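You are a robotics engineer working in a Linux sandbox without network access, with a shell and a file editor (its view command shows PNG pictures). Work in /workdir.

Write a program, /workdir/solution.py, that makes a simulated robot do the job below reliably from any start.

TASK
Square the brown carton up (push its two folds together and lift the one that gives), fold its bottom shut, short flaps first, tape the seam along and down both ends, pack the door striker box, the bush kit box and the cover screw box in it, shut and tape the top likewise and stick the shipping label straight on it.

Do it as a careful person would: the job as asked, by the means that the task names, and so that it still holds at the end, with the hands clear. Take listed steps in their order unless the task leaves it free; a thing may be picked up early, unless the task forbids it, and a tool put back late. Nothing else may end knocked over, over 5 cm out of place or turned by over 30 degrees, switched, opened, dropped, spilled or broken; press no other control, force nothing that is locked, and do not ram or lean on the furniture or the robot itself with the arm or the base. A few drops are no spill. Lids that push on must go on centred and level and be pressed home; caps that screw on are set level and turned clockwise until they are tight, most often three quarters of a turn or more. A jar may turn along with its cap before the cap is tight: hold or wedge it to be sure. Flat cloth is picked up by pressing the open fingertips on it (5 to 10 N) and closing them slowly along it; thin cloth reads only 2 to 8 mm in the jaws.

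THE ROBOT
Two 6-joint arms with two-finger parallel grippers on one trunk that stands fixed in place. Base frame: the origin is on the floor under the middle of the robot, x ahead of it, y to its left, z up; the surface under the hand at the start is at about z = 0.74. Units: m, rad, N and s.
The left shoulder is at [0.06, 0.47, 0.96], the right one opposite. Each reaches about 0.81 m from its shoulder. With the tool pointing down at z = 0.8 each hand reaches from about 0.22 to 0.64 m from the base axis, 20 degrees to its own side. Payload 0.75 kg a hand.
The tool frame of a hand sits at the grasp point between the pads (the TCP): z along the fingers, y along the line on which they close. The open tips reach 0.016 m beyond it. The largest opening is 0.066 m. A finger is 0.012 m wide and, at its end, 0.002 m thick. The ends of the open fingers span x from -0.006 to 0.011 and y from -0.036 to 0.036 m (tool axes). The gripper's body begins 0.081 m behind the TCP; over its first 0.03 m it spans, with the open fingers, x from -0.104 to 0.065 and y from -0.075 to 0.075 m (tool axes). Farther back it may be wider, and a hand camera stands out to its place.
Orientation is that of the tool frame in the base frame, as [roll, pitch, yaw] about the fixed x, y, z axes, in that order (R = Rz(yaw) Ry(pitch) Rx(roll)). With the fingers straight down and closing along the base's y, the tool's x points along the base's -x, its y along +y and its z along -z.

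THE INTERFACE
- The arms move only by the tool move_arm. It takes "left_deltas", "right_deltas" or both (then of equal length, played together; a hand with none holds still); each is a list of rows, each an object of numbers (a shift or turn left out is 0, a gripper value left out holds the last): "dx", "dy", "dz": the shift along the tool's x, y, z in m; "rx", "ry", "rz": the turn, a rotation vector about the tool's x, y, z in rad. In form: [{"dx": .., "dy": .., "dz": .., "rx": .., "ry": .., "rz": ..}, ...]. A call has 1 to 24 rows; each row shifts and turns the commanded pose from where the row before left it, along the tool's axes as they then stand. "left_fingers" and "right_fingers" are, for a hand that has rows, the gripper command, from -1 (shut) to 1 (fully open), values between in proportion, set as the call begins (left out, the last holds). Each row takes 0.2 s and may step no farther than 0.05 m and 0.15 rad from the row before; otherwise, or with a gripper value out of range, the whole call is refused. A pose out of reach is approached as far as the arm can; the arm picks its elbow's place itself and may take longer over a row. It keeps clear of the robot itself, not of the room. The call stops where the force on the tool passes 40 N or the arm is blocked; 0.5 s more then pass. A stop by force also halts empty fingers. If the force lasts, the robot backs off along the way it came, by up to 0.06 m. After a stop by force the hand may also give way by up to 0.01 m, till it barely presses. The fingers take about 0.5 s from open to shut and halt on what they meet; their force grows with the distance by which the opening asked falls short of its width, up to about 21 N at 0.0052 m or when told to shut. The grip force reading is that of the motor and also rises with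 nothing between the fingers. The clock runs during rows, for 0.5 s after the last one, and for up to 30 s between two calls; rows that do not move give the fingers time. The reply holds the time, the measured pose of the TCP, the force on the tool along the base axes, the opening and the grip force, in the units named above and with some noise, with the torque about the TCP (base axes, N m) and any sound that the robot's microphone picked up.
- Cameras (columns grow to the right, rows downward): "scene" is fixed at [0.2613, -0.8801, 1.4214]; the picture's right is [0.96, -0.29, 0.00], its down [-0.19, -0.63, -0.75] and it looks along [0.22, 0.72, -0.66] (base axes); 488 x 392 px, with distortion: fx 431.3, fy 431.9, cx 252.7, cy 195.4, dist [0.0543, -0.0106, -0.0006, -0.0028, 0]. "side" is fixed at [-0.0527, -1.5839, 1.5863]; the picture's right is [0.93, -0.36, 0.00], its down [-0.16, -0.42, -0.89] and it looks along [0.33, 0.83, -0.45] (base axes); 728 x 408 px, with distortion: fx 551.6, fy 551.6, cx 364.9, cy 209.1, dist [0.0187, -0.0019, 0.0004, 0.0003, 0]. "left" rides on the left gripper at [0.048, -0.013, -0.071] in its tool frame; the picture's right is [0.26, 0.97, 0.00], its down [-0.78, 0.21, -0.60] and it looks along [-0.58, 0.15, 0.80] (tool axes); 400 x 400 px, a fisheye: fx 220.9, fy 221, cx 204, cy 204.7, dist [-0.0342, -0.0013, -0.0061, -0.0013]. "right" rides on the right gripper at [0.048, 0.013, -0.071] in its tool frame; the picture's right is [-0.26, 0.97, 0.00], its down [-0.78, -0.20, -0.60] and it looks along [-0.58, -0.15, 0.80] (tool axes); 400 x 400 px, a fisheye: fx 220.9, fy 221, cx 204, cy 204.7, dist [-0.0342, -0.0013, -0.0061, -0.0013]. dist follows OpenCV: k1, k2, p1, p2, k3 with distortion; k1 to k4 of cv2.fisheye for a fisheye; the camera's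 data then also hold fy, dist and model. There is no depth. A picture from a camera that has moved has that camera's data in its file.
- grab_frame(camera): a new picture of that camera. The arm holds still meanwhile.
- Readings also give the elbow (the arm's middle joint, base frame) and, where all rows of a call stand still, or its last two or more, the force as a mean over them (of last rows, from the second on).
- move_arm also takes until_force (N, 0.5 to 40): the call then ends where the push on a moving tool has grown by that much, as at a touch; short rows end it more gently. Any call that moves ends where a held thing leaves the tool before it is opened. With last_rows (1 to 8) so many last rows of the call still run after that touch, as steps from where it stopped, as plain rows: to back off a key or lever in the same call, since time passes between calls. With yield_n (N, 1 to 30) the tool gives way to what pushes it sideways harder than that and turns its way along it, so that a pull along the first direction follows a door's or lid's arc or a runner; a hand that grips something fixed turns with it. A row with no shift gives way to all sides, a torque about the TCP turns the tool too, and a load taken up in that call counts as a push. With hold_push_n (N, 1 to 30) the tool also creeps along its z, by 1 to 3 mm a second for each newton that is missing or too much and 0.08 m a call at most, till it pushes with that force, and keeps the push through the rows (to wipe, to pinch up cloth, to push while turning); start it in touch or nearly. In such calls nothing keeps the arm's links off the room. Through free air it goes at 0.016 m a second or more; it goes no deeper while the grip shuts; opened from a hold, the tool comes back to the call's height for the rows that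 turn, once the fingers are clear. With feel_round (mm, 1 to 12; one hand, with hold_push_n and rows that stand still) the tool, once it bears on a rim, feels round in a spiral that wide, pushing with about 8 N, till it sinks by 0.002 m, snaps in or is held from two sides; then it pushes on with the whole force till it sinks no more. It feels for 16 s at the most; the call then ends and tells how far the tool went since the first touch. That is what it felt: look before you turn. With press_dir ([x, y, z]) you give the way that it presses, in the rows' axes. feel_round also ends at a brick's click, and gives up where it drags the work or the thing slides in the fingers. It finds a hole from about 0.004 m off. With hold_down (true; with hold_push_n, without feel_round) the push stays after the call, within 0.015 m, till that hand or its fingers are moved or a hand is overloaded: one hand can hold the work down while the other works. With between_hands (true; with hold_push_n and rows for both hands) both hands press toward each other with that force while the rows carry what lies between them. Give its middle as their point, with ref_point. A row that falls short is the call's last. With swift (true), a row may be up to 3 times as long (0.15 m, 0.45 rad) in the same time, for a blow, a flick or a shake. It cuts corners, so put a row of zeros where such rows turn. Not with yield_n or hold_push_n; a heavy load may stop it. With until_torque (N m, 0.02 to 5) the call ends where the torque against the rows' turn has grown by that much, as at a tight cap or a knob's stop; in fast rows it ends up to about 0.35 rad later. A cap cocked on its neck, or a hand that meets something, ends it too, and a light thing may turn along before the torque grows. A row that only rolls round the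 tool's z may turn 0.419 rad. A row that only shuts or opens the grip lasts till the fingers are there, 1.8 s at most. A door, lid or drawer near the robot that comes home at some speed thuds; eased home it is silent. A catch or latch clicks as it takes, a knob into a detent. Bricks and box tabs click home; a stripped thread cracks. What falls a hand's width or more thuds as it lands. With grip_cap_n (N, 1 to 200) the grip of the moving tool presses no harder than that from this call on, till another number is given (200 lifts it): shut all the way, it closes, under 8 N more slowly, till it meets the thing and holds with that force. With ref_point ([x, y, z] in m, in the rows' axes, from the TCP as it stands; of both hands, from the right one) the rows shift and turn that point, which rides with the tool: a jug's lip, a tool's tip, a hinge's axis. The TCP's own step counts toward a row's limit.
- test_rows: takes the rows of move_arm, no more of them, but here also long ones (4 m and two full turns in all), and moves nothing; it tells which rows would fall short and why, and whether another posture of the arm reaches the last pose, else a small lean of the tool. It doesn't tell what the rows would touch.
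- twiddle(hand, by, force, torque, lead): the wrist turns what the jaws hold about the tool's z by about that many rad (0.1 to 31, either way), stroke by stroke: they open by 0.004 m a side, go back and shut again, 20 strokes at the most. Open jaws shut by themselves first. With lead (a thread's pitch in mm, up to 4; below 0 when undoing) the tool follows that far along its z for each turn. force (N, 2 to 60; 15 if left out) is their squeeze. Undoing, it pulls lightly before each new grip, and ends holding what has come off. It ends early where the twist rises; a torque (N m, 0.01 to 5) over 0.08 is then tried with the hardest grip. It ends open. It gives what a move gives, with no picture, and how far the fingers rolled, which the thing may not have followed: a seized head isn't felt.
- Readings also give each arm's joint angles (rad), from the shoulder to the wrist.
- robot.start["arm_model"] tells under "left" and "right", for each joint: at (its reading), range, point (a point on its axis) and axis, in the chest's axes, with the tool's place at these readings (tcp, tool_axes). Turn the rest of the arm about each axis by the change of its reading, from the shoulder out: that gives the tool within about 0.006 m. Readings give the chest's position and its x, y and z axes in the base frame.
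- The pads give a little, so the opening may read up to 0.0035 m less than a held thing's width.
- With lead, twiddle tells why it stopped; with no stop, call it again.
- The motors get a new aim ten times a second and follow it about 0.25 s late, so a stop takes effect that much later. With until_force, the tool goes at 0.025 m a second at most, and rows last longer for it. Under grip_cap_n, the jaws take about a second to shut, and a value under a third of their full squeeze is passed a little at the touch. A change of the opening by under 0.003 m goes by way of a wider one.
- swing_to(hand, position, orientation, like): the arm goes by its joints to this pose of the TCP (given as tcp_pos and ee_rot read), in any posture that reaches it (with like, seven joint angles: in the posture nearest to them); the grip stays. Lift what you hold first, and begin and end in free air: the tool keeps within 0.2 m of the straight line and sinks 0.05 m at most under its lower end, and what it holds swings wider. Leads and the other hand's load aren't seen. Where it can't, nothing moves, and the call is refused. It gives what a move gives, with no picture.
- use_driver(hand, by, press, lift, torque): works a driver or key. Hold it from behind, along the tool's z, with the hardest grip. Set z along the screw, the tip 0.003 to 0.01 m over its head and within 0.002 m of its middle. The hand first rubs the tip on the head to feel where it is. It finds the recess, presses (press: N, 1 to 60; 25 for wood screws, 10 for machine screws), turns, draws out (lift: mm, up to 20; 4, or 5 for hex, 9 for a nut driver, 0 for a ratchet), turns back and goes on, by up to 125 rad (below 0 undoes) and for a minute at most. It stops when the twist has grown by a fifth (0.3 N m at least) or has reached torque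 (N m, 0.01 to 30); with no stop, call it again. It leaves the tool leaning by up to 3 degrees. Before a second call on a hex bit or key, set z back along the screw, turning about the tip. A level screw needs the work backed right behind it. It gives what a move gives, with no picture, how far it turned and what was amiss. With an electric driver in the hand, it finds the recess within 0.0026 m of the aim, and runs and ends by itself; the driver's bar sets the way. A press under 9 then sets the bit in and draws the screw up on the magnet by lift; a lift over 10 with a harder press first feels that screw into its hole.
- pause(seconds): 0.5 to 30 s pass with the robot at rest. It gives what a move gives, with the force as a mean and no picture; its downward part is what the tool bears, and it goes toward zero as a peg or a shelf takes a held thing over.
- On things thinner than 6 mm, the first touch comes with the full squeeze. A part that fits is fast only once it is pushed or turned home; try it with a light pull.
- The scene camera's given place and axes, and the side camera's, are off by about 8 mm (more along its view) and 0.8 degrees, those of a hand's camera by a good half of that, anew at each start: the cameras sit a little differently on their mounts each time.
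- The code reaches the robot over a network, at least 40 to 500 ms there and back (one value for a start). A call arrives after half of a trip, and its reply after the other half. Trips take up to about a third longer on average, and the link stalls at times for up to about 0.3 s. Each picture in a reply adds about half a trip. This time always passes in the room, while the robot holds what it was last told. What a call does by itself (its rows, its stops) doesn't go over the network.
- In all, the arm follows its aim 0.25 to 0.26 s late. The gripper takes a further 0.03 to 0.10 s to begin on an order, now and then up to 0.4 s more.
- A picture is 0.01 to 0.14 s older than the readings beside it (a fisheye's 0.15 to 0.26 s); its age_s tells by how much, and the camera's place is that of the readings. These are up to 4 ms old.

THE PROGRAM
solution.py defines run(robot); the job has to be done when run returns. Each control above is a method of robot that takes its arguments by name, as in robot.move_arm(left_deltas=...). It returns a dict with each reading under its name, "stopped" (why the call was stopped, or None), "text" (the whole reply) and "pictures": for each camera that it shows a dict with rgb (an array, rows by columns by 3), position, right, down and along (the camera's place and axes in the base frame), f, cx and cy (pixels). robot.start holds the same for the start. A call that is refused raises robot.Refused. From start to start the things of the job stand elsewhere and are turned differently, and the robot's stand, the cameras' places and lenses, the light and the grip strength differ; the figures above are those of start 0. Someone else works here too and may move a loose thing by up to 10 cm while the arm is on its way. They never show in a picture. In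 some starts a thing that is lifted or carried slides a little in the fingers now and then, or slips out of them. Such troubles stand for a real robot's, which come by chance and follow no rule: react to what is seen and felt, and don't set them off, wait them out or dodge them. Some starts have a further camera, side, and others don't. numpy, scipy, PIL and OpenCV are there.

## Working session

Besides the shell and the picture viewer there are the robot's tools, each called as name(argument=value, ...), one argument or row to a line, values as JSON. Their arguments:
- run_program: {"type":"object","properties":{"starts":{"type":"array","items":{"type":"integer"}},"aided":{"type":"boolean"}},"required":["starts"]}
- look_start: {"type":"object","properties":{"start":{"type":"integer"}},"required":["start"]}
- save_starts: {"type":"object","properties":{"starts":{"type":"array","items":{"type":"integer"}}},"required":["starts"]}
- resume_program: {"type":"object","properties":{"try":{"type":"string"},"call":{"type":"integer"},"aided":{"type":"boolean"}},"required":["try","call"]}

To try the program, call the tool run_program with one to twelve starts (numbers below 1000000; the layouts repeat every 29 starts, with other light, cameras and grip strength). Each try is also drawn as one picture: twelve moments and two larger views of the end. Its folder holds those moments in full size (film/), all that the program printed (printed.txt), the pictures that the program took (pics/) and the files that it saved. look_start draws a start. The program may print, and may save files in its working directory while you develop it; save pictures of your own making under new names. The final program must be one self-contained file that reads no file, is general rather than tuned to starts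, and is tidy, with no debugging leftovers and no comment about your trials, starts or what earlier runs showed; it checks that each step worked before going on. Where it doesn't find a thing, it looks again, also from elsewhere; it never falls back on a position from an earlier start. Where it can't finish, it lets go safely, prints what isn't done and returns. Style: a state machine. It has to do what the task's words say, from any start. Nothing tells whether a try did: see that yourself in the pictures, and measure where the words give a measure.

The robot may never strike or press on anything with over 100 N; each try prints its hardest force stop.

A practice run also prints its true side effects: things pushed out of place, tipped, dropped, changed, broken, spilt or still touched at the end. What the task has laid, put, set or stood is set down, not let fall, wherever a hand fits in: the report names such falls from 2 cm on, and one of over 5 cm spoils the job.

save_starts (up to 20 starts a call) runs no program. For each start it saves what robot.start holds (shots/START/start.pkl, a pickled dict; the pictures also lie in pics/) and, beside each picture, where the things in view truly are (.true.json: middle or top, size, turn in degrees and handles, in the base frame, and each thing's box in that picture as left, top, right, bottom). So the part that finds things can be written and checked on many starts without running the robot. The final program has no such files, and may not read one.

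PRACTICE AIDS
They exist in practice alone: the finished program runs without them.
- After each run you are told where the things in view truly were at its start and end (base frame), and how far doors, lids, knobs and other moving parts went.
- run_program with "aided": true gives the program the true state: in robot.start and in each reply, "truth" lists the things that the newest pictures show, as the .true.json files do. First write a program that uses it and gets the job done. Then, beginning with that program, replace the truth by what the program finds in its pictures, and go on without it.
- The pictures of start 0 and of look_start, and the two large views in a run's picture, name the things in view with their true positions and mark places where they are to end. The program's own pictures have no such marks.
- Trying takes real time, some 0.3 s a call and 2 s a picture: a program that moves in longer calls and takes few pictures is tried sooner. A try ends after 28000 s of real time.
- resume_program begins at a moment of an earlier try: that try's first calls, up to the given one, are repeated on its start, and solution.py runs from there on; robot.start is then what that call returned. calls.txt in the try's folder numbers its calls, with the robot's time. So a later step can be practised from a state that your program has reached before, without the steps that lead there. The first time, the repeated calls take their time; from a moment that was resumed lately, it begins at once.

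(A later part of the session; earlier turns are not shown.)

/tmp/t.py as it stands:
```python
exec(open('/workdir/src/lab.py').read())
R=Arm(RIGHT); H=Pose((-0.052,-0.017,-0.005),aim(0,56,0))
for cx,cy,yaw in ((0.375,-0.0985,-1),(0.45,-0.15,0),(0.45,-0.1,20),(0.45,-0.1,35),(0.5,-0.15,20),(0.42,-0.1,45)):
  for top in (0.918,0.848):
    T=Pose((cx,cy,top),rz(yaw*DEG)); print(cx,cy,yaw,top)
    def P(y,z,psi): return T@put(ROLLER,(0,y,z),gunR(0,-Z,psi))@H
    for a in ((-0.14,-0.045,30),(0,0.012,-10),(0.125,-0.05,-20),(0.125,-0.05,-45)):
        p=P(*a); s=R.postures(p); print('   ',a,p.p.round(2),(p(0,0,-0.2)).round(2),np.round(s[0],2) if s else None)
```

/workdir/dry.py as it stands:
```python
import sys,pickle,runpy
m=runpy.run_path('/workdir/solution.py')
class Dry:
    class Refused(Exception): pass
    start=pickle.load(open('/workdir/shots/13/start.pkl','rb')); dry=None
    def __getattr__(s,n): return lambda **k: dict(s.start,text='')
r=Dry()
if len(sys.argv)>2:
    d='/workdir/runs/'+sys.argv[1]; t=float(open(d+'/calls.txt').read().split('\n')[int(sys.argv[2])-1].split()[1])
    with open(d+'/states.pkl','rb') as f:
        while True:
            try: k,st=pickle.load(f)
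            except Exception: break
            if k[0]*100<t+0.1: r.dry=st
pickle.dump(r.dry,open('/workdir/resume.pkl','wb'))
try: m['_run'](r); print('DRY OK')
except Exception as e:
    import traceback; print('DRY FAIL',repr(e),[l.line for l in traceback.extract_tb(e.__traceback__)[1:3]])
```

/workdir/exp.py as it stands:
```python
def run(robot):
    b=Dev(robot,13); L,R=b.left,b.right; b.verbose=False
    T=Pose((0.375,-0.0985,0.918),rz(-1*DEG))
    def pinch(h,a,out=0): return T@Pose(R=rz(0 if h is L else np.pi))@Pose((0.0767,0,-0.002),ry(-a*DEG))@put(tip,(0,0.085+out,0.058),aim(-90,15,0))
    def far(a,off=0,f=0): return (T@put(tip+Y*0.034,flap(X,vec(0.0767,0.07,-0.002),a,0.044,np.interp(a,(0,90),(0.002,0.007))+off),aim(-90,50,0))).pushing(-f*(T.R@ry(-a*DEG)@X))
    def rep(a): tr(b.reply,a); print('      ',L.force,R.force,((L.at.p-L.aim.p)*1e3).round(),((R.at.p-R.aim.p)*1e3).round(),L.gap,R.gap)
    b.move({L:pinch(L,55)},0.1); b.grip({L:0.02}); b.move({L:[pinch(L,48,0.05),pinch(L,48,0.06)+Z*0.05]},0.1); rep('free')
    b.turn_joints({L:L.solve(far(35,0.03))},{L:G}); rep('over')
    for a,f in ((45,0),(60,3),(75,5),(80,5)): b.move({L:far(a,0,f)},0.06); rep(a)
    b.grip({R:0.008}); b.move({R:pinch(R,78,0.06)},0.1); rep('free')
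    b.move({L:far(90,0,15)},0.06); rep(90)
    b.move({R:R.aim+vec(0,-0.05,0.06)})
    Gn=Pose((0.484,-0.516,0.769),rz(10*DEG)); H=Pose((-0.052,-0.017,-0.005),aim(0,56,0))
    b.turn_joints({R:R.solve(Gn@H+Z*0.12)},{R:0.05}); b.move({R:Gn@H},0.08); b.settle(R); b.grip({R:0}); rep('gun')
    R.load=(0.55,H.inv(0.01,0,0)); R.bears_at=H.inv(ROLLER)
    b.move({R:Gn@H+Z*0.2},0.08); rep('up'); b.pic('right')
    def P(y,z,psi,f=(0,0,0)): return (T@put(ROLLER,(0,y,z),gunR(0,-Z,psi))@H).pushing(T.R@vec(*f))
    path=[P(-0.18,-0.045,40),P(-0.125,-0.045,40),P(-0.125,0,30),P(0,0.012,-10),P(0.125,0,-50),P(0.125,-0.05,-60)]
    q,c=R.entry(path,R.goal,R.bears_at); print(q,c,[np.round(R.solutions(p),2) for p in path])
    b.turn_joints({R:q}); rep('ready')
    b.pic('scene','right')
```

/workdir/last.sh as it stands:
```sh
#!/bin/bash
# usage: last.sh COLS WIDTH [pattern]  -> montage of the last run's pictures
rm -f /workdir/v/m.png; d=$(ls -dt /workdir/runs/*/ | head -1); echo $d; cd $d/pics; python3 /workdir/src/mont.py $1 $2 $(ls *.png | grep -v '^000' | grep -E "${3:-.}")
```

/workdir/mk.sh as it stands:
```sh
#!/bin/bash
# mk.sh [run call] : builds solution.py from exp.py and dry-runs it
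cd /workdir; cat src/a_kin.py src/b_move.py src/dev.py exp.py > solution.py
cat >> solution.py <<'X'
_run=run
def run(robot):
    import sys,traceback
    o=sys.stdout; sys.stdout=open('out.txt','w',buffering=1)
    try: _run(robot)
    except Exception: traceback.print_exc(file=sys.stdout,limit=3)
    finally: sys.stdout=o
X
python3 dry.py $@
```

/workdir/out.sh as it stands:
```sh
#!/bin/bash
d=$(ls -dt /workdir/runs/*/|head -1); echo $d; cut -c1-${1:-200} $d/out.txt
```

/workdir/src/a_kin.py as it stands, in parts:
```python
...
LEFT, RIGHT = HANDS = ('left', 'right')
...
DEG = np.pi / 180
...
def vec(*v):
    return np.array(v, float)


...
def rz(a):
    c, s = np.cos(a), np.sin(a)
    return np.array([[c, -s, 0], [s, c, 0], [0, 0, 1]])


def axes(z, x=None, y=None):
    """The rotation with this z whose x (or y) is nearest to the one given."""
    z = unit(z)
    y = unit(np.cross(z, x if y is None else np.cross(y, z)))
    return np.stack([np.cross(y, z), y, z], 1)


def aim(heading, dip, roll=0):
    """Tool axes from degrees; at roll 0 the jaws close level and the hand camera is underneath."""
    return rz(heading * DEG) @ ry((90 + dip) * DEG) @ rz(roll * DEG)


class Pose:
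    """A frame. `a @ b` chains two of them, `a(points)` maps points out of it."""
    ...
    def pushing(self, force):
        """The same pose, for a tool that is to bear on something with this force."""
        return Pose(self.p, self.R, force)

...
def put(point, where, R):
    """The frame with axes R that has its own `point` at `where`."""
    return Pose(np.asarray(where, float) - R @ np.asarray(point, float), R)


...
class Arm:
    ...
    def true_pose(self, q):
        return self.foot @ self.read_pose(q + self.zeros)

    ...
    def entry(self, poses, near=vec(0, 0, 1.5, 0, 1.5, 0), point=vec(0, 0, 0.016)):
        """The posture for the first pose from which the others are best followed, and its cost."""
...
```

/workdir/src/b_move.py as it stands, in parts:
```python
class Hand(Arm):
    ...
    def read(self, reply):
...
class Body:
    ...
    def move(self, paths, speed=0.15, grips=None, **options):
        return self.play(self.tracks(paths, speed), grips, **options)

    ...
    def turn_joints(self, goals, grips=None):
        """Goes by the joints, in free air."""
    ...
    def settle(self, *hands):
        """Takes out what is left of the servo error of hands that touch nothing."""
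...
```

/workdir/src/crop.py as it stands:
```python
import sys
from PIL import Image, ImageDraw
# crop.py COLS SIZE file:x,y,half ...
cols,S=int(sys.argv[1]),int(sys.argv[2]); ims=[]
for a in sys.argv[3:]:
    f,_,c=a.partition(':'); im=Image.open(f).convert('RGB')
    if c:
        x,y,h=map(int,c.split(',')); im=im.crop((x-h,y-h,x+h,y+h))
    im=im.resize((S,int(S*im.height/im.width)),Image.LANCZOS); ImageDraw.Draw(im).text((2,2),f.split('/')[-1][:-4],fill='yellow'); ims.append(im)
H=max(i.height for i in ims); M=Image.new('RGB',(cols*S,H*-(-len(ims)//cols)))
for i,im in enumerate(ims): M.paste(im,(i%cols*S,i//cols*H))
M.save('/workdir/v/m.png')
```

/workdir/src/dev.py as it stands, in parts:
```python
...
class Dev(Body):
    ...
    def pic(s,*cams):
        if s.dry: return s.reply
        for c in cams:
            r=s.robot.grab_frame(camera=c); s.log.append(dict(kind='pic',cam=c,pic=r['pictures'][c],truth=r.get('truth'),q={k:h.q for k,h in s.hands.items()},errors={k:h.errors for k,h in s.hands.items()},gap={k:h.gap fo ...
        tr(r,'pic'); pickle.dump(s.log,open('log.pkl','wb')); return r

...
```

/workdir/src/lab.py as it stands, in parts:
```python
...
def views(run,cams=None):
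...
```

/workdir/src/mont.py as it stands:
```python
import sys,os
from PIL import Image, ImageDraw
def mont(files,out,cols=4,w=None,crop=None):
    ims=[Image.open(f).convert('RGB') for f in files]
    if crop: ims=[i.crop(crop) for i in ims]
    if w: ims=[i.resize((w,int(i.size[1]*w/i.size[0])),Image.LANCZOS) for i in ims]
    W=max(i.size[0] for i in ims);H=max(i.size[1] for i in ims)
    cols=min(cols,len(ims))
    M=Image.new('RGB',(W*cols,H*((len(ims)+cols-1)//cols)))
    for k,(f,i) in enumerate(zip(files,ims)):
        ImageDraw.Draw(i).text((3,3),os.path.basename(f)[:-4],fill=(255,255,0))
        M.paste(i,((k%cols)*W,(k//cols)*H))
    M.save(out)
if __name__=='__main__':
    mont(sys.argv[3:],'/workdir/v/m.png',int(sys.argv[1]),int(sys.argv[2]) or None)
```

```bash
cd /workdir; cat >> src/lab.py <<'E'
ROLLER=vec(0.142,-0.051,0.002); tip=vec(0,0,0.016); G=0.066
def gunR(h,n,phi):
    gz=-vec(np.cos(h*DEG),np.sin(h*DEG),0); t=-np.cross(gz,n)
    return axes(gz,x=np.cos(phi*DEG)*n+np.sin(phi*DEG)*t)
E
python3 /tmp/t.py
```

```text
0.375 -0.0985 -1 0.918
    (-0.14, -0.045, 30) [ 0.38 -0.37  1.02] [ 0.21 -0.42  1.12] [ 0.33 -0.58  2.57 -0.25  0.09 -2.27]
    (0, 0.012, -10) [ 0.38 -0.1   1.13] [ 0.22 -0.08  1.24] [ 1.19  0.22  1.36 -0.98  1.36 -1.91]
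    (0.125, -0.05, -20) [0.38 0.06 1.06] [0.22 0.1  1.17] None
    (0.125, -0.05, -45) [0.39 0.14 1.03] [0.22 0.22 1.11] None
0.375 -0.0985 -1 0.848
    (-0.14, -0.045, 30) [ 0.38 -0.37  0.95] [ 0.21 -0.42  1.05] [ 0.33 -0.38  2.72 -3.06  0.27  0.54]
    (0, 0.012, -10) [ 0.38 -0.1   1.06] [ 0.22 -0.08  1.17] [ 1.19  0.25  1.55 -1.03  1.24 -1.71]
    (0.125, -0.05, -20) [0.38 0.06 0.99] [0.22 0.1  1.1 ] None
    (0.125, -0.05, -45) [0.39 0.14 0.96] [0.22 0.22 1.04] None
0.45 -0.15 0 0.918
    (-0.14, -0.045, 30) [ 0.46 -0.42  1.02] [ 0.29 -0.47  1.12] [-0.01 -0.3   2.37  1.47  0.29  2.12]
    (0, 0.012, -10) [ 0.46 -0.15  1.13] [ 0.29 -0.13  1.24] [ 0.97  0.18  1.42 -0.94  1.16 -2.04]
    (0.125, -0.05, -20) [0.46 0.01 1.06] [0.29 0.05 1.17] [ 1.15  0.94  0.37 -0.99  1.55 -2.31]
    (0.125, -0.05, -45) [0.46 0.09 1.03] [0.29 0.17 1.11] None
0.45 -0.15 0 0.848
    (-0.14, -0.045, 30) [ 0.46 -0.42  0.95] [ 0.29 -0.47  1.05] [-0.01 -0.13  2.49  2.29  0.39  1.25]
    (0, 0.012, -10) [ 0.46 -0.15  1.06] [ 0.29 -0.13  1.17] [ 0.97  0.21  1.61 -1.04  1.03 -1.83]
    (0.125, -0.05, -20) [0.46 0.01 0.99] [0.29 0.05 1.1 ] [ 1.15  0.87  0.74 -1.02  1.39 -2.05]
    (0.125, -0.05, -45) [0.46 0.09 0.96] [0.29 0.17 1.04] None
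0.45 -0.1 20 0.918
    (-0.14, -0.045, 30) [ 0.55 -0.35  1.02] [ 0.41 -0.46  1.12] [0.04 0.08 1.95 1.34 0.56 2.1 ]
    (0, 0.012, -10) [ 0.46 -0.1   1.13] [ 0.29 -0.14  1.24] [ 0.96  0.17  1.44 -0.81  0.88 -2.31]
    (0.125, -0.05, -20) [0.4  0.05 1.06] [0.23 0.03 1.17] [ 1.24  0.66  0.89 -0.96  1.2  -2.25]
    (0.125, -0.05, -45) [0.38 0.13 1.03] [0.19 0.14 1.11] None
0.45 -0.1 20 0.848
    (-0.14, -0.045, 30) [ 0.55 -0.35  0.95] [ 0.41 -0.46  1.05] [0.04 0.21 2.05 1.71 0.55 1.67]
    (0, 0.012, -10) [ 0.46 -0.1   1.06] [ 0.29 -0.14  1.17] [ 0.96  0.2   1.63 -0.97  0.73 -2.07]
    (0.125, -0.05, -20) [0.4  0.05 0.99] [0.23 0.03 1.1 ] [ 1.24  0.69  1.08 -1.04  1.08 -2.06]
    (0.125, -0.05, -45) [0.38 0.13 0.96] [0.19 0.14 1.04] None
0.45 -0.1 35 0.918
    (-0.14, -0.045, 30) [ 0.61 -0.31  1.02] [ 0.5  -0.46  1.12] [0.03 0.36 1.54 1.19 0.83 2.17]
    (0, 0.012, -10) [ 0.46 -0.1   1.13] [ 0.31 -0.18  1.24] [ 0.87  0.09  1.54 -0.54  0.63 -2.68]
    (0.125, -0.05, -20) [0.36 0.03 1.06] [ 0.21 -0.03  1.17] [ 1.25  0.39  1.34 -0.98  0.89 -2.24]
    (0.125, -0.05, -45) [0.32 0.1  1.03] [0.14 0.07 1.11] [ 1.43  0.74  0.94 -1.18  1.24 -2.47]
0.45 -0.1 35 0.848
    (-0.14, -0.045, 30) [ 0.61 -0.31  0.95] [ 0.5  -0.46  1.05] [0.03 0.46 1.64 1.36 0.78 1.91]
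    (0, 0.012, -10) [ 0.46 -0.1   1.06] [ 0.31 -0.18  1.17] [ 0.87  0.13  1.72 -0.77  0.45 -2.42]
    (0.125, -0.05, -20) [0.36 0.03 0.99] [ 0.21 -0.03  1.1 ] [ 1.25  0.45  1.48 -1.14  0.79 -2.  ]
    (0.125, -0.05, -45) [0.32 0.1  0.96] [0.14 0.07 1.04] [ 1.43  0.8   1.06 -1.24  1.18 -2.29]
0.5 -0.15 20 0.918
    (-0.14, -0.045, 30) [ 0.6  -0.4   1.02] [ 0.46 -0.51  1.12] [-0.09  0.23  1.74  1.25  0.69  2.14]
    (0, 0.012, -10) [ 0.51 -0.15  1.13] [ 0.34 -0.19  1.24] [ 0.79  0.14  1.46 -0.7   0.75 -2.47]
    (0.125, -0.05, -20) [0.45 0.   1.06] [ 0.28 -0.02  1.17] [ 1.11  0.54  1.1  -0.97  1.04 -2.25]
    (0.125, -0.05, -45) [0.43 0.08 1.03] [0.24 0.09 1.11] None
0.5 -0.15 20 0.848
    (-0.14, -0.045, 30) [ 0.6  -0.4   0.95] [ 0.46 -0.51  1.05] [-0.09  0.34  1.84  1.51  0.65  1.82]
    (0, 0.012, -10) [ 0.51 -0.15  1.06] [ 0.34 -0.19  1.17] [ 0.79  0.18  1.65 -0.9   0.59 -2.22]
    (0.125, -0.05, -20) [0.45 0.   0.99] [ 0.28 -0.02  1.1 ] [ 1.11  0.58  1.26 -1.08  0.94 -2.05]
    (0.125, -0.05, -45) [0.43 0.08 0.96] [0.24 0.09 1.04] [ 1.26  1.08  0.52 -1.16  1.36 -2.5 ]
0.42 -0.1 45 0.918
    (-0.14, -0.045, 30) [ 0.61 -0.28  1.02] [ 0.54 -0.44  1.12] [0.06 0.46 1.38 1.14 0.99 2.18]
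    (0, 0.012, -10) [ 0.42 -0.09  1.13] [ 0.29 -0.2   1.24] [ 0.86 -0.    1.65 -0.32  0.54 -2.97]
    (0.125, -0.05, -20) [0.31 0.02 1.06] [ 0.17 -0.07  1.17] [ 1.31  0.21  1.61 -1.02  0.75 -2.23]
    (0.125, -0.05, -45) [0.26 0.07 1.03] [0.08 0.01 1.11] [ 1.52  0.5   1.37 -1.26  1.11 -2.31]
0.42 -0.1 45 0.848
    (-0.14, -0.045, 30) [ 0.61 -0.28  0.95] [ 0.54 -0.44  1.05] [0.06 0.55 1.48 1.26 0.92 1.96]
    (0, 0.012, -10) [ 0.42 -0.09  1.06] [ 0.29 -0.2   1.17] [ 0.86  0.04  1.83 -0.52  0.33 -2.75]
    (0.125, -0.05, -20) [0.31 0.02 0.99] [ 0.17 -0.07  1.1 ] [ 1.31  0.29  1.74 -1.25  0.66 -1.93]
    (0.125, -0.05, -45) [0.26 0.07 0.96] [0.08 0.01 1.04] [ 1.52  0.59  1.46 -1.35  1.06 -2.11]
```

```bash
cd /workdir; python3 - <<'E'
s=open('exp.py').read()
i=s.index("    path=[P(")
s=s[:i]+'''    path=[P(-0.16,-0.045,20),P(-0.125,-0.045,20),P(-0.125,0,20),P(0,0.012,10)]
    q,c=R.entry(path,R.goal,R.bears_at); print(q,c)
    b.move({R:R.aim+Z*0.08}); b.turn_joints({R:q}); b.settle(R); rep('ready')
    b.pic('scene','right')
    b.move({R:[P(-0.125,-0.045,20),P(-0.125,-0.045,20,(0,5,0))]},0.03); rep('wall'); b.pic('scene')
    b.move({R:P(-0.125,0,20,(0,5,2))},0.03); rep('edge'); b.pic('scene')
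    b.move({R:[P(-0.1134-0.0115*np.cos(a),0.0115*np.sin(a),20,(0,5*np.cos(a)+2*np.sin(a),2*np.cos(a)-6*np.sin(a))) for a in (0.5,1,1.57)]},0.02); rep('top'); b.pic('scene')
    b.move({R:P(-0.02,0.0115,10,(0,2,-6))},0.04); rep('mid'); b.pic('scene','right')
'''
open('exp.py','w').write(s)
E
./mk.sh 044_start13 90 2>&1 | grep -vE '^   ' | tail -9
```

```text
r [ 0.436 -0.542  0.964] [-0.35 -0.17  2.21  0.53  0.6  -0.84]
[ 0.48531575 -0.60063547  2.48683915 -0.7565462   0.3244454  -1.80785382] 1.2208124116808066
r [ 0.436 -0.542  1.044] [-0.35 -0.26  2.02  0.4   0.86 -0.67]
r [ 0.377 -0.357  1.044] [ 0.49 -0.6   2.49 -0.76  0.32 -1.81]
r [ 0.378 -0.322  1.044] [ 0.65 -0.52  2.44 -0.99  0.43 -1.49]
r [ 0.378 -0.322  1.089] [ 0.65 -0.57  2.31 -0.75  0.54 -1.77]
r [ 0.378 -0.31   1.1  ] [ 0.7  -0.55  2.26 -0.76  0.6  -1.75]
r [ 0.38  -0.186  1.115] [ 1.06 -0.16  1.88 -0.94  0.97 -1.57]
DRY OK
```

resume_program(
  try="044_start13",
  call=90,
  aided=true,
)

```text
start 13: the program ran to its end; ended at 277 s after 32 calls; force stops 0; side effects: sp carton back bottom is still touched; sp carton front bottom is still touched; sp gun is still touched; picture: runs/045_start13/film.png
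truly, at the start (base frame, m): brown carton middle [0.44, -0.125, 0.742], turned -90.0 degrees; door striker box middle [0.323, 0.072, 0.761], turned -169.0 degrees; brown carton inside top [0.395, -0.125, 0.818], turned -90.0 degrees; bush kit box middle [0.507, 0.082, 0.758], turned -10.0 degrees; cover screw box middle [0.472, 0.201, 0.755], turned -42.0 degrees; shipping label middle [0.588, 0.13, 0.815], turned -90.0 degrees; brown carton left bottom flap middle [0.355, -0.09, 0.748], turned to 0.0 degrees (shut 90.0, open 0.0); brown carton front bottom flap middle [0.351, -0.125, 0.742], turned to 0.0 degrees (shut 90.0, open 0.0); brown carton left wall middle [0.44, -0.09, 0.748], turned to 2.0 degrees (shut 90.0, open 0.0); brown carton back bottom flap middle [0.351, -0.275, 0.751], turned to 0.0 degrees (shut 90.0, open 0.0); brown carton back wall middle [0.44, -0.275, 0.751], turned to 178.0 degrees (shut 90.0, open 0.0); brown carton right bottom flap middle [0.355, -0.31, 0.744], turned to -0.0 degrees (shut 90.0, open 0.0); brown carton left top flap middle [0.525, -0.09, 0.748], turned to 0.0 degrees (shut 90.0, open 0.0); brown carton right wall middle [0.44, -0.31, 0.744], turned to 2.0 degrees (shut 90.0, open 0.0); brown carton front top flap middle [0.529, -0.125, 0.742], turned to 0.0 degrees (shut 90.0, open 0.0); brown carton back top flap middle [0.529, -0.275, 0.751], turned to 0.0 degrees (shut 90.0, open 0.0)
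truly, at the end (base frame, m): brown carton middle [0.297, -0.093, 0.868], turned -89.0 degrees; door striker box middle [0.323, 0.072, 0.761], turned -169.0 degrees; brown carton inside top [0.374, -0.091, 0.912], turned -89.0 degrees; bush kit box middle [0.507, 0.082, 0.758], turned -10.0 degrees; cover screw box middle [0.472, 0.201, 0.755], turned -42.0 degrees; shipping label middle [0.588, 0.13, 0.815], turned -90.0 degrees; brown carton left bottom flap middle [0.372, -0.021, 0.914], turned to 90.0 degrees (shut 90.0, open 0.0); brown carton left wall middle [0.373, 0.016, 0.866], turned to 87.4 degrees (shut 90.0, open 0.0); red tape gun middle [0.389, -0.241, 1.05], turned -97.0 degrees; brown carton front bottom flap middle [0.336, -0.092, 0.918], turned to 90.3 degrees (shut 90.0, open 0.0); brown carton back bottom flap middle [0.413, -0.097, 0.918], turned to 90.3 degrees (shut 90.0, open 0.0); brown carton back wall middle [0.451, -0.097, 0.868], turned to 92.6 degrees (shut 90.0, open 0.0); brown carton right bottom flap middle [0.377, -0.168, 0.916], turned to 90.0 degrees (shut 90.0, open 0.0); brown carton left top flap middle [0.373, 0.015, 0.781], turned to 0.0 degrees (shut 90.0, open 0.0); brown carton back top flap middle [0.45, -0.099, 0.779], turned to 0.7 degrees (shut 90.0, open 0.0); brown carton front top flap middle [0.297, -0.094, 0.779], turned to 0.1 degrees (shut 90.0, open 0.0)
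truly, parts that move: brown carton left bottom flap turns from 90 (shut) to 0 (open) degrees: 0 at the start, 0 to 96.2 on the way, 90 at the end; brown carton front bottom flap turns from 90 (shut) to 0 (open) degrees: 0 at the start, -1.3 to 90.3 on the way, 90.3 at the end; brown carton left wall turns from 90 (shut) to 0 (open) degrees: 2 at the start, 2 to 88.4 on the way, 87.4 at the end; brown carton back bottom flap turns from 90 (shut) to 0 (open) degrees: 0 at the start, -1.3 to 90.3 on the way, 90.3 at the end; brown carton back wall turns from 90 (shut) to 0 (open) degrees: 178 at the start, 91.6 to 178 on the way, 92.6 at the end; brown carton right bottom flap turns from 90 (shut) to 0 (open) degrees: -0 at the start, -0 to 100 on the way, 90 at the end; brown carton left top flap turns from 90 (shut) to 0 (open) degrees: 0 at the start, 0 to 0 on the way, 0 at the end; brown carton right wall turns from 90 (shut) to 0 (open) degrees: 2 at the start, 2 to 88.4 on the way, 87.4 at the end
```

```bash
cd /workdir; ./out.sh 260; ./last.sh 4 400
```

```text
/workdir/runs/045_start13/
   T free carton [0.299, -0.094, 0.867] y-91 t90 bbf=45.2 btf=1.2 fbf=76.5 lbf=89.2 lw=88.4 rbf=88.5 rw=88.4
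       [-0.7 -0.8 -3.8] [-2.2 -1.2  3.4] [-1.  0. -0.] [-0.  1.  6.] 0.0203 0.0023
   T over carton [0.298, -0.094, 0.867] y-90 t90 bbf=46.2 btf=1.2 fbf=76.7 lbf=89.4 lw=87.4 rbf=88.6 rw=87.4
       [-5.4  4.6 -0.7] [-1.7 -0.3  2.9] [3. 3. 2.] [-0.  1.  5.] 0.0659 0.0023
   T 45 carton [0.298, -0.094, 0.867] y-90 t90 bbf=45.3 fbf=76.7 lbf=89.4 lw=87.5 rbf=88.6 rw=87.5
       [ 5.3 -5.2  1. ] [-2.7  1.7  2.7] [ 3.  1. -0.] [0. 1. 5.] 0.0659 0.0023
   T 60 carton [0.297, -0.094, 0.866] y-90 t90 bbf=55.5 fbf=76.7 lbf=89.3 lw=87.7 rbf=88.8 rw=87.7
       [ 6.5 -5.7  2.5] [-3.2 -0.3  2.9] [4. 3. 1.] [-0.  1.  5.] 0.0659 0.0023
   T 75 carton [0.297, -0.094, 0.866] y-90 t90 bbf=67 fbf=76.7 lbf=89.3 lw=87.7 rbf=89.1 rw=87.7
       [ 7.2 -5.3  3.5] [-3.6  0.   2.7] [6. 3. 4.] [-0.  1.  5.] 0.0659 0.0023
   T 80 carton [0.297, -0.094, 0.866] y-90 t90 bbf=68.8 fbf=76.8 lbf=89.4 lw=87.7 rbf=89.1 rw=87.7
       [ 5.5 -1.9  5.7] [-2.4 -1.5  1.8] [6. 3. 6.] [-0.  1.  5.] 0.0659 0.0023
   T free carton [0.297, -0.095, 0.866] y-89 t90 bbf=68.5 fbf=75.8 lbf=89.3 lw=87.4 rbf=89.1 rw=87.4
       [ 4.5 -1.9  5.6] [ 4.3  0.5 -2.5] [5. 2. 6.] [-1.  1.  5.] 0.0659 0.009
   T 90 carton [0.296, -0.095, 0.866] y-89 t90 bbf=80.8 fbf=84.3 lbf=89.6 lw=87.4 rbf=89.5 rw=87.4
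       [ 1.9 -1.  13.6] [ 3.5  0.6 -2.4] [5. 2. 5.] [-1.  1.  4.] 0.0651 0.009
   T gun carton [0.296, -0.095, 0.866] y-89 t90 bbf=86.9 fbf=88.2 ftf=1 lbf=89.7 lw=87.4 rbf=89.6 gun [0.484, -0.516, 0.769] y10 t0
       [ 2.  -0.7 11.7] [-3.8  0.4  2.7] [4. 2. 1.] [ 2. -1. -0.] 0.0651 0.0218
   T up carton [0.296, -0.095, 0.866] y-89 t90 bbf=88 fbf=88.9 ftf=1.1 lbf=89.7 lw=87.4 rbf=89.6 gun [0.482, -0.514, 0.965] y11 t3
       [ 1.9 -0.7 11.6] [ 0.4  0.8 -7.4] [3. 2. 1.] [-1.  1. -1.] 0.0651 0.0218
   T pic carton [0.296, -0.095, 0.866] y-89 t90 bbf=88 fbf=88.9 ftf=1.1 lbf=89.7 lw=87.4 rbf=89.6 gun [0.482, -0.514, 0.966] y11 t3
[ 0.48531575 -0.60063547  2.48683915 -0.7565462   0.3244454  -1.80785382] 1.2208124116808066
   T ready carton [0.295, -0.095, 0.866] y-89 t90 bbf=89.1 fbf=89.7 ftf=1.4 lbf=89.7 lw=87.4 rbf=89.7 gun [0.372, -0.354, 0.989] y82 t93
       [ 1.1 -0.7 10.9] [ 2.7  3.1 -2.4] [ 3.  2. -0.] [-1.  1.  1.] 0.0651 0.0218
   T pic carton [0.295, -0.095, 0.866] y-89 t90 bbf=89.2 fbf=89.7 ftf=1.4 lbf=89.7 lw=87.4 rbf=89.7 gun [0.373, -0.355, 0.989] y81 t93
   T wall carton [0.295, -0.095, 0.866] y-89 t90 bbf=89.5 fbf=89.9 ftf=1.5 lbf=89.7 lw=87.4 rbf=89.7 gun [0.372, -0.319, 0.984] y84 t92
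       [ 1.5  0.9 11.7] [-2.4 -5.9 -4.8] [ 3.  2. -0.] [-1.  2. -5.] 0.0651 0.0218
   T pic carton [0.295, -0.095, 0.866] y-89 t90 bbf=89.5 fbf=89.9 ftf=1.5 lbf=89.7 lw=87.4 rbf=89.7 gun [0.372, -0.319, 0.984] y84 t92
   T edge carton [0.295, -0.095, 0.866] y-89 t90 bbf=89.7 fbf=90 ftf=1.5 lbf=89.7 lw=87.4 rbf=89.7 gun [0.373, -0.317, 1.031] y82 t93
       [ 0.5  0.8 11.9] [ 0.8 -2.3 -7.2] [ 3.  2. -0.] [-1.  3. -2.] 0.0651 0.0218
   T pic carton [0.295, -0.095, 0.866] y-89 t90 bbf=89.7 fbf=90 ftf=1.5 lbf=89.7 lw=87.4 rbf=89.7 gun [0.373, -0.317, 1.031] y82 t93
   T top carton [0.295, -0.095, 0.866] y-89 t90 bbf=89.7 fbf=90 ftf=1.5 lbf=89.7 lw=87.4 rbf=89.7 gun [0.374, -0.314, 1.034] y84 t91
       [ 0.6  0.6 11.4] [-2.2 -5.7 -5.7] [ 3.  2. -0.] [  2.  -4. -11.] 0.0651 0.0218
   T pic carton [0.295, -0.095, 0.866] y-89 t90 bbf=89.7 fbf=90 ftf=1.5 lbf=89.7 lw=87.4 rbf=89.7 gun [0.374, -0.314, 1.034] y84 t91
r 276.3 r79 [ 0.38  -0.186  1.115] e [ 17. -26. -15.] [-6.  1. -3.] F [ -2. -18.  -7.] g26.5 ['heard: rip, rip']
   T mid carton [0.297, -0.093, 0.868] y-89 t90 bbf=90.2 fbf=90.2 lbf=89.9 lw=87.4 rbf=89.9 gun [0.389, -0.241, 1.05] y-97 t87
       [ 0.1  5.9 14.7] [ -1.9 -17.5  -6.8] [ 5.  5. -1.] [ 17. -26. -15.] 0.0651 0.0265
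   T pic carton [0.297, -0.093, 0.868] y-89 t90 bbf=90.2 fbf=90.3 lbf=89.9 lw=87.4 rbf=89.9 gun [0.389, -0.241, 1.05] y-97 t87
/workdir/runs/045_start13/
```

View /workdir/v/m.png

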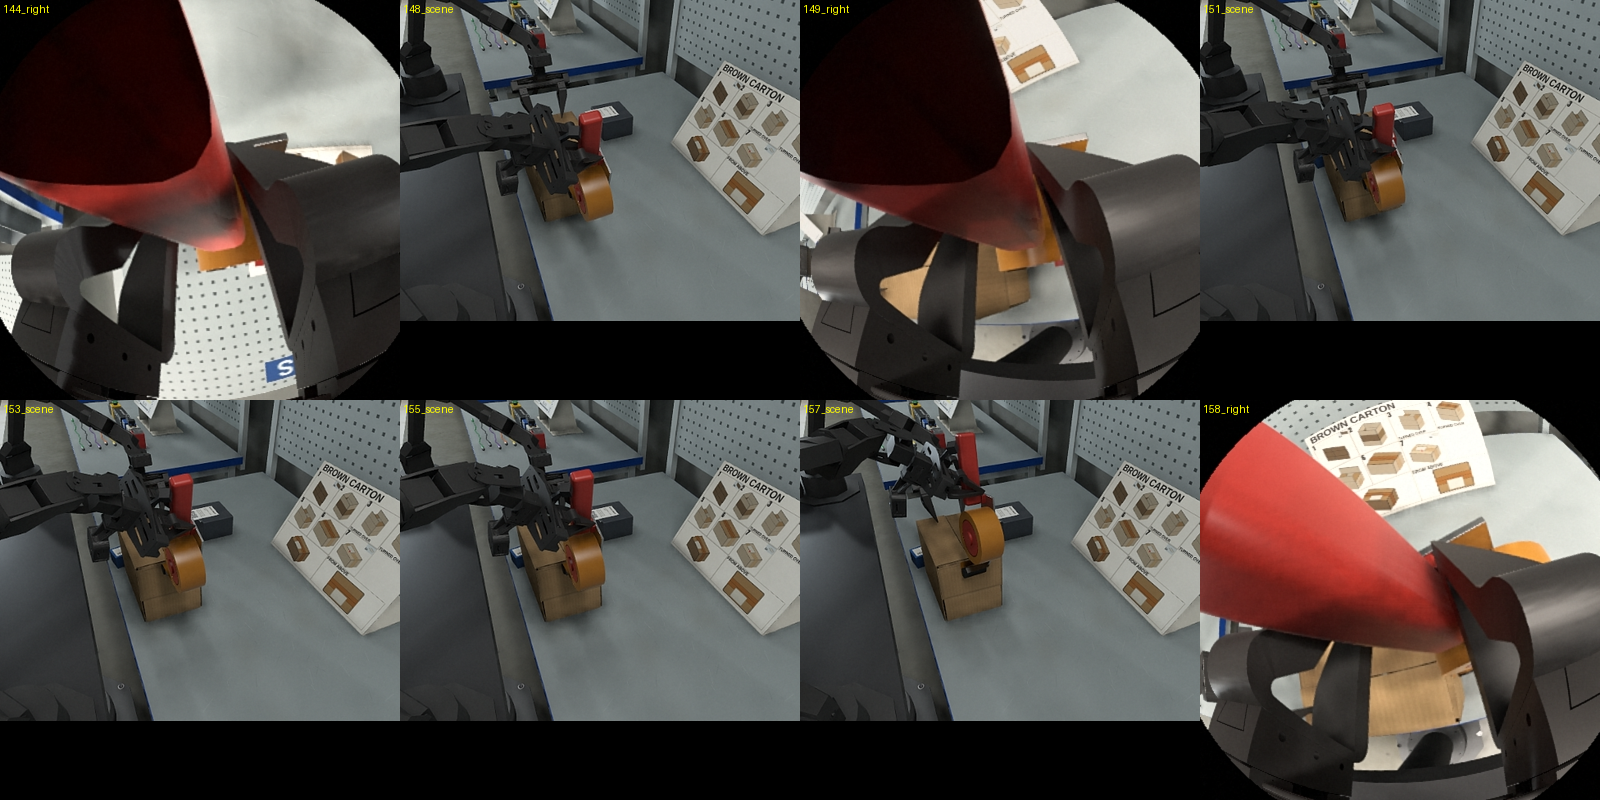

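```bash
cd /workdir; python3 src/crop.py 3 500 runs/045_start13/pics/153_scene.png:210,210,60 runs/045_start13/pics/155_scene.png:210,210,60 runs/045_start13/pics/157_scene.png:210,200,60; tail -18 runs/045_start13/calls.txt; python3 - <<'E'
exec(open('/workdir/src/lab.py').read())
for v in views('045'):
    print(v.cam,v.truth.get('red tape gun'), [k for k in v.truth if 'carton' not in k])
    h=v.hands[RIGHT]; H=Pose((-0.052,-0.017,-0.005),aim(0,56,0)); g=h.true_pose(h.q)@H.inv; print('   model',g.p.round(3),g(ROLLER).round(3))
E
```

```text
105 253.7 s move_arm
106 255.2 s move_arm
107 258.5 s move_arm
108 258.6 s grab_frame
109 259.9 s move_arm
110 264.9 s move_arm
111 265.7 s move_arm
112 265.8 s grab_frame
113 265.9 s grab_frame
114 268.0 s move_arm
115 268.1 s grab_frame
116 270.4 s move_arm
117 270.5 s grab_frame
118 272.3 s move_arm
119 272.4 s grab_frame
120 276.3 s move_arm
121 276.4 s grab_frame
122 276.6 s grab_frame
right {'name': 'red tape gun', 'centre': [0.482, -0.514, 0.966], 'size': [0.307, 0.125, 0.058], 'yaw': 11.0, 'tilt': 3, 'foot_top_z': [0.929, 1.002], 'handles': [[0.393, -0.548, 0.97]]} ['door striker box', 'bush kit box', 'cover screw box', 'shipping label', 'red tape gun']
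   model [ 0.483 -0.515  0.967] [ 0.632 -0.54   0.968]
scene {'name': 'red tape gun', 'centre': [0.372, -0.354, 0.989], 'size': [0.307, 0.125, 0.058], 'yaw': 82.0, 'tilt': 93, 'foot_top_z': [0.822, 1.156], 'handles': [[0.368, -0.369, 1.083]]} ['door striker box', 'bush kit box', 'cover screw box', 'shipping label', 'red tape gun']
   model [ 0.372 -0.354  0.99 ] [ 0.371 -0.257  0.874]
right {'name': 'red tape gun', 'centre': [0.373, -0.355, 0.989], 'size': [0.307, 0.125, 0.058], 'yaw': 81.0, 'tilt': 93, 'foot_top_z': [0.823, 1.156], 'handles': [[0.368, -0.37, 1.083]]} ['door striker box', 'bush kit box', 'cover screw box', 'shipping label', 'red tape gun']
   model [ 0.372 -0.354  0.99 ] [ 0.371 -0.257  0.874]
scene {'name': 'red tape gun', 'centre': [0.372, -0.319, 0.984], 'size': [0.307, 0.125, 0.058], 'yaw': 84.0, 'tilt': 92, 'foot_top_z': [0.817, 1.15], 'handles': [[0.369, -0.334, 1.078]]} ['door striker box', 'bush kit box', 'cover screw box', 'shipping label', 'red tape gun']
   model [ 0.372 -0.318  0.984] [ 0.369 -0.221  0.869]
scene {'name': 'red tape gun', 'centre': [0.373, -0.317, 1.031], 'size': [0.307, 0.125, 0.058], 'yaw': 82.0, 'tilt': 93, 'foot_top_z': [0.864, 1.198], 'handles': [[0.368, -0.332, 1.125]]} ['door striker box', 'bush kit box', 'cover screw box', 'shipping label', 'red tape gun']
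   model [ 0.372 -0.316  1.032] [ 0.371 -0.219  0.916]
scene {'name': 'red tape gun', 'centre': [0.374, -0.314, 1.034], 'size': [0.307, 0.125, 0.058], 'yaw': 84.0, 'tilt': 91, 'foot_top_z': [0.868, 1.199], 'handles': [[0.371, -0.326, 1.128]]} ['door striker box', 'bush kit box', 'cover screw box', 'shipping label', 'red tape gun']
   model [ 0.374 -0.313  1.035] [ 0.371 -0.219  0.917]
scene {'name': 'red tape gun', 'centre': [0.389, -0.241, 1.05], 'size': [0.307, 0.125, 0.058], 'yaw': -97.0, 'tilt': 87, 'foot_top_z': [0.886, 1.215], 'handles': [[0.39, -0.205, 1.138]]} ['door striker box', 'bush kit box', 'cover screw box', 'shipping label', 'red tape gun']
   model [ 0.391 -0.225  1.047] [ 0.391 -0.164  0.909]
right {'name': 'red tape gun', 'centre': [0.389, -0.241, 1.05], 'size': [0.307, 0.125, 0.058], 'yaw': -97.0, 'tilt': 87, 'foot_top_z': [0.886, 1.215], 'handles': [[0.39, -0.205, 1.138]]} ['door striker box', 'bush kit box', 'cover screw box', 'shipping label', 'red tape gun']
   model [ 0.391 -0.225  1.047] [ 0.391 -0.164  0.909]
```

View /workdir/v/m.png

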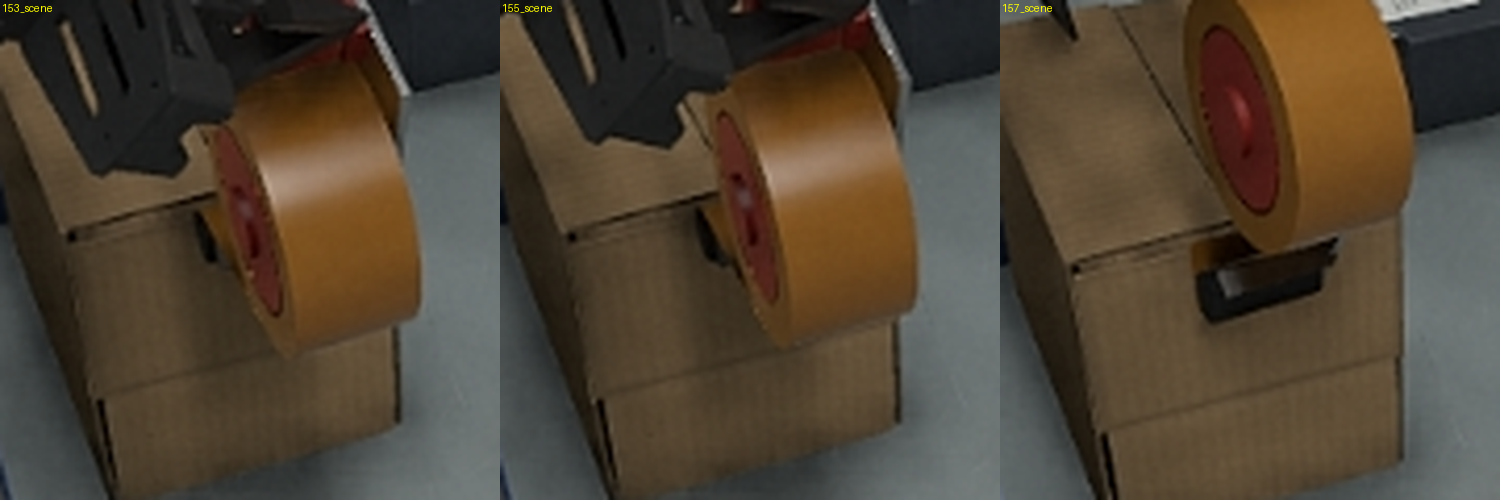

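```bash
cd /workdir; cat src/c_cam.py; cat src/pnp.py | head -120
```

```text
# ---------------------------------------------------------------- cameras

class View:
    """A picture, with its lens and the place it was taken from."""

    def __init__(self, picture, hand=None):
        self.rgb = np.ascontiguousarray(picture['rgb'])
        self.f = vec(picture['f'], picture.get('fy', picture['f']))
        self.c = vec(picture['cx'], picture['cy'])
        self.k = np.array(picture.get('dist', np.zeros(5)), float)
        self.fisheye = picture.get('model') == 'fisheye'
        self.hand, self.q, self.gap = hand, hand and hand.q.copy(), hand and hand.gap
        self.pose = Pose(picture['position'], axes(picture['along'], x=picture['right']))
        self.place()

    def place(self):
        if self.hand:
            self.pose = self.hand.true_pose(self.q) @ self.hand.lens

    def stretch(self, angle):
        t, k = np.minimum(angle, 1.35) ** 2, self.k
        return 1 + t * (k[0] + t * (k[1] + t * (k[2] + t * k[3])))

    def distort(self, xy):
        k, x, y = self.k, xy[..., 0], xy[..., 1]
        r = np.minimum(x * x + y * y, 2)
        g = 1 + r * (k[0] + r * (k[1] + r * k[4]))
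        return np.stack([x * g + 2 * k[2] * x * y + k[3] * (r + 2 * x * x),
                         y * g + k[2] * (r + 2 * y * y) + 2 * k[3] * x * y], -1)

    def project(self, points):
        p = self.pose.inv(points)
        if self.fisheye:
            r = np.hypot(p[..., 0], p[..., 1]) + 1e-12
            angle = np.arctan2(r, p[..., 2])
            return p[..., :2] * (angle * self.stretch(angle) / r)[..., None] * self.f + self.c
        return self.distort(p[..., :2] / np.maximum(p[..., 2:], 1e-3)) * self.f + self.c

    def rays(self, pixels):
        seen = (np.asarray(pixels, float) - self.c) / self.f
        if self.fisheye:
            angle = r = np.linalg.norm(seen, axis=-1, keepdims=True) + 1e-12
            for _ in range(10):
                angle = r / self.stretch(angle)
            d = np.concatenate([seen * np.sin(angle) / r, np.cos(angle)], -1)
        else:
            xy = seen
            for _ in range(6):
                xy = xy + seen - self.distort(xy)
            d = np.concatenate([xy, np.ones_like(xy[..., :1])], -1)
        return d / np.linalg.norm(d, axis=-1, keepdims=True) @ self.pose.R.T

    def on_level(self, pixels, z):
        d = self.rays(pixels)
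        return self.pose.p + d * (z - self.pose.p[2]) / d[..., 2:]

    def sample(self, image, points):
        uv = self.project(points).astype(np.float32)
        return cv2.remap(image, uv[..., 0], uv[..., 1], cv2.INTER_LINEAR)
import sys; sys.path.insert(0,'/workdir/src')
from lib0 import *
from scipy.optimize import least_squares
from PIL import Image
np.set_printoptions(linewidth=220,suppress=True)
def brown(rgb):
    f=cv2.GaussianBlur(rgb.astype(np.float32),(0,0),0.7)
    return (f[...,0]-f[...,2]),f.mean(2)
def ztop(u): return np.where(u<0.04,0.7465+(u+0.11)/0.15*0.005,0.7525)
def outline(n=14):
    P=[];D=[]
    for s in(-1,1):
        for u in np.linspace(-0.1,0.25,2*n):
            if abs(u-0.04)<0.012 or abs(u-0.11)<0.01: continue
            top=[u,s*(0.1225 if u<0.04 else 0.126),float(ztop(u))]
            bot=[u,s*(0.126 if u<0.11 else 0.1225),0.74 if u<0.11 else 0.7405+(u-0.11)/0.15*0.005]
            mid=[u,bot[1],bot[2]+0.003]
            P.append([top,mid,bot]); D.append([-s,0,0])
    for v in np.linspace(-0.115,0.115,2*n):
        if abs(abs(v)-0.05)<0.008: continue
        e=0.0 if abs(v)<0.05 else 0.003
        P.append([[-0.11+e,v,0.7465],[-0.11+e,v,0.743],[-0.11+e,v,0.74]]); D.append([0,-1,0])
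        P.append([[0.26-e,v,0.7525],[0.26-e,v,0.749],[0.26-e,v,0.746]]); D.append([0,1,0])
    return np.array(P),np.array(D,float)
def fit(cam,c,yaw):
    P,D=outline(); Rc=rz(yaw); P=P@Rc.T+c; D=D@Rc.T
    B,G=brown(cam.rgb); p0,R0=cam.p.copy(),cam.R.copy(); x=np.zeros(6)
    for it,w in enumerate([22,10,5,4]):
        uv=cam.project(P); t=cam.project(P[:,0]+D*0.002)-uv[:,0]; t/=np.linalg.norm(t,axis=1)[:,None]; n=np.stack([-t[:,1],t[:,0]],1)
        k=np.argmax((uv*n[:,None]).sum(2),1); Q=P[np.arange(len(P)),k]; uv=cam.project(Q)
        s=np.arange(-w-3,w+3.1,0.25); S=(uv[:,None]+n[:,None]*s[None,:,None]).astype(np.float32)
        b=cv2.remap(B,S[...,0],S[...,1],cv2.INTER_LINEAR); g=cv2.remap(G,S[...,0],S[...,1],cv2.INTER_LINEAR)
        d=b[:,:-8]-b[:,8:]; j=np.argmax(d[:,8:-8],1)+8; i=np.arange(len(P))
        ok=(d[i,j]>12)&(g[i,j+16]>65)&(b[i,j+16]<0.5*b[i,j-8])
        m=uv+n*s[j+4][:,None]
        def res(x):
            cam.p=p0+x[:3]; cam.R=rot(x[3:])@R0
            return np.r_[((cam.project(Q[ok])-m[ok])*n[ok]).sum(1),x[:3]/0.1,x[3:]/0.3]
        o=least_squares(res,x,loss='cauchy',f_scale=[3,1.5,0.7,0.5][it]); x=o.x; r=res(x)
    sd=np.sqrt(np.diag(np.linalg.inv(o.jac.T@o.jac)))*0.5
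    return x,np.median(np.abs(r)),ok.sum(),sd,m[ok],cam.project(Q)
def run(d):
    L=[l for l in pickle.load(open(d+'/log.pkl','rb')) if l['kind']=='pic']
    t=[t for l in L for t in l['truth'] if t['name']=='brown carton'][0]
    c=np.array(t['centre'])*[1,1,0]; out=[]; ims=[]
    for l in L:
        cam=Cam(l['pic']); p0,R0=cam.p.copy(),cam.R.copy(); x,e,n,sd,m,q=fit(cam,c,np.radians(t['yaw']))
        h=l['cam']; out.append(dict(h=h,x=x,e=e,n=n,sd=sd,r=l['r'],p0=p0,R0=R0))
        im=cam.rgb.copy()
        for a in q: cv2.circle(im,tuple(np.round(a).astype(int)),1,(0,255,0),-1)
        if h in HANDS: ims.append(im)
    return out,ims
if __name__=='__main__':
    for d in sys.argv[1:]:
        out,ims=run(d); pickle.dump(out,open(d+'/pnp.pkl','wb'))
        if d==sys.argv[1]:
          for o in out:
            h=o['h']; s=''
            if h in HANDS:
                p,R=pose(o['r'],h); dp=o['x'][:3]+(rot(o['x'][3:])-np.eye(3))@(p-o['p0'])
                s=f"q {joints(o['r'],h).round(1)} tcp {(dp*1e3).round(0)} rot_tool {np.degrees(R.T@o['x'][3:]).round(1)}"
            print(h[0],'%.2f'%o['e'],o['n'],'sd %.1f'%(o['sd'][:3].max()*1e3),(o['x'][:3]*1e3).round(0),np.degrees(o['x'][3:]).round(1),s)
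          Image.fromarray(np.vstack([np.hstack(ims[i:i+4]) for i in(0,30)])).save('/workdir/v/m.png')
```

```bash
cd /workdir; cat > exp.py <<'E'
def run(robot):
    b=Dev(robot,13); L,R=b.left,b.right
    T=Pose((0.375,-0.0985,0.918),rz(-1*DEG)); H=Pose((-0.052,-0.017,-0.005),aim(0,56,0))
    def P(y,z,psi,f=(0,0,0)): return (T@put(ROLLER,(0,y,z),gunR(0,-Z,psi))@H).pushing(T.R@vec(*f))
    b.move({R:P(-0.15,0,20)},0.04); b.pic('scene')
    b.move({R:P(-0.15,0.03,0)},0.04); b.pic('scene')
    b.move({R:P(-0.10,0.03,-20)},0.04); b.pic('scene')
    b.move({R:[P(-0.10,0.012,-20),P(-0.10,0.012,-20,(0,0,-8))]},0.03); b.pic('scene')
    for y in (-0.07,-0.04): b.move({R:P(y,0.012,-20,(0,2,-8))},0.03); b.pic('scene')
    b.move({R:P(-0.04,0.05,-20)},0.04); b.pic('scene')
    b.move({R:P(-0.04,0.09,0)},0.04); b.pic('scene')
E
./mk.sh 045_start13 118 2>&1 | grep -vE '^   ' | tail -9
```

```text
r [ 0.378 -0.347  1.089] [ 0.54 -0.62  2.35 -0.6   0.48 -1.97]
r [ 0.379 -0.283  1.142] [ 0.91 -0.39  1.99 -0.86  1.02 -1.92]
r [ 0.381 -0.164  1.142] [ 1.16  0.06  1.54 -1.    1.39 -2.02]
r [ 0.381 -0.164  1.124] [ 1.16  0.07  1.6  -1.    1.36 -1.97]
r [ 0.381 -0.134  1.124] [ 1.19  0.16  1.48 -1.    1.4  -1.98]
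r [ 0.382 -0.104  1.124] [ 1.21  0.26  1.34 -1.    1.44 -2.  ]
r [ 0.382 -0.104  1.162] [ 1.21  0.27  1.2  -0.99  1.51 -2.11]
r [ 0.381 -0.173  1.202] [ 1.11 -0.07  1.47 -0.87  1.29 -1.94]
DRY OK
```

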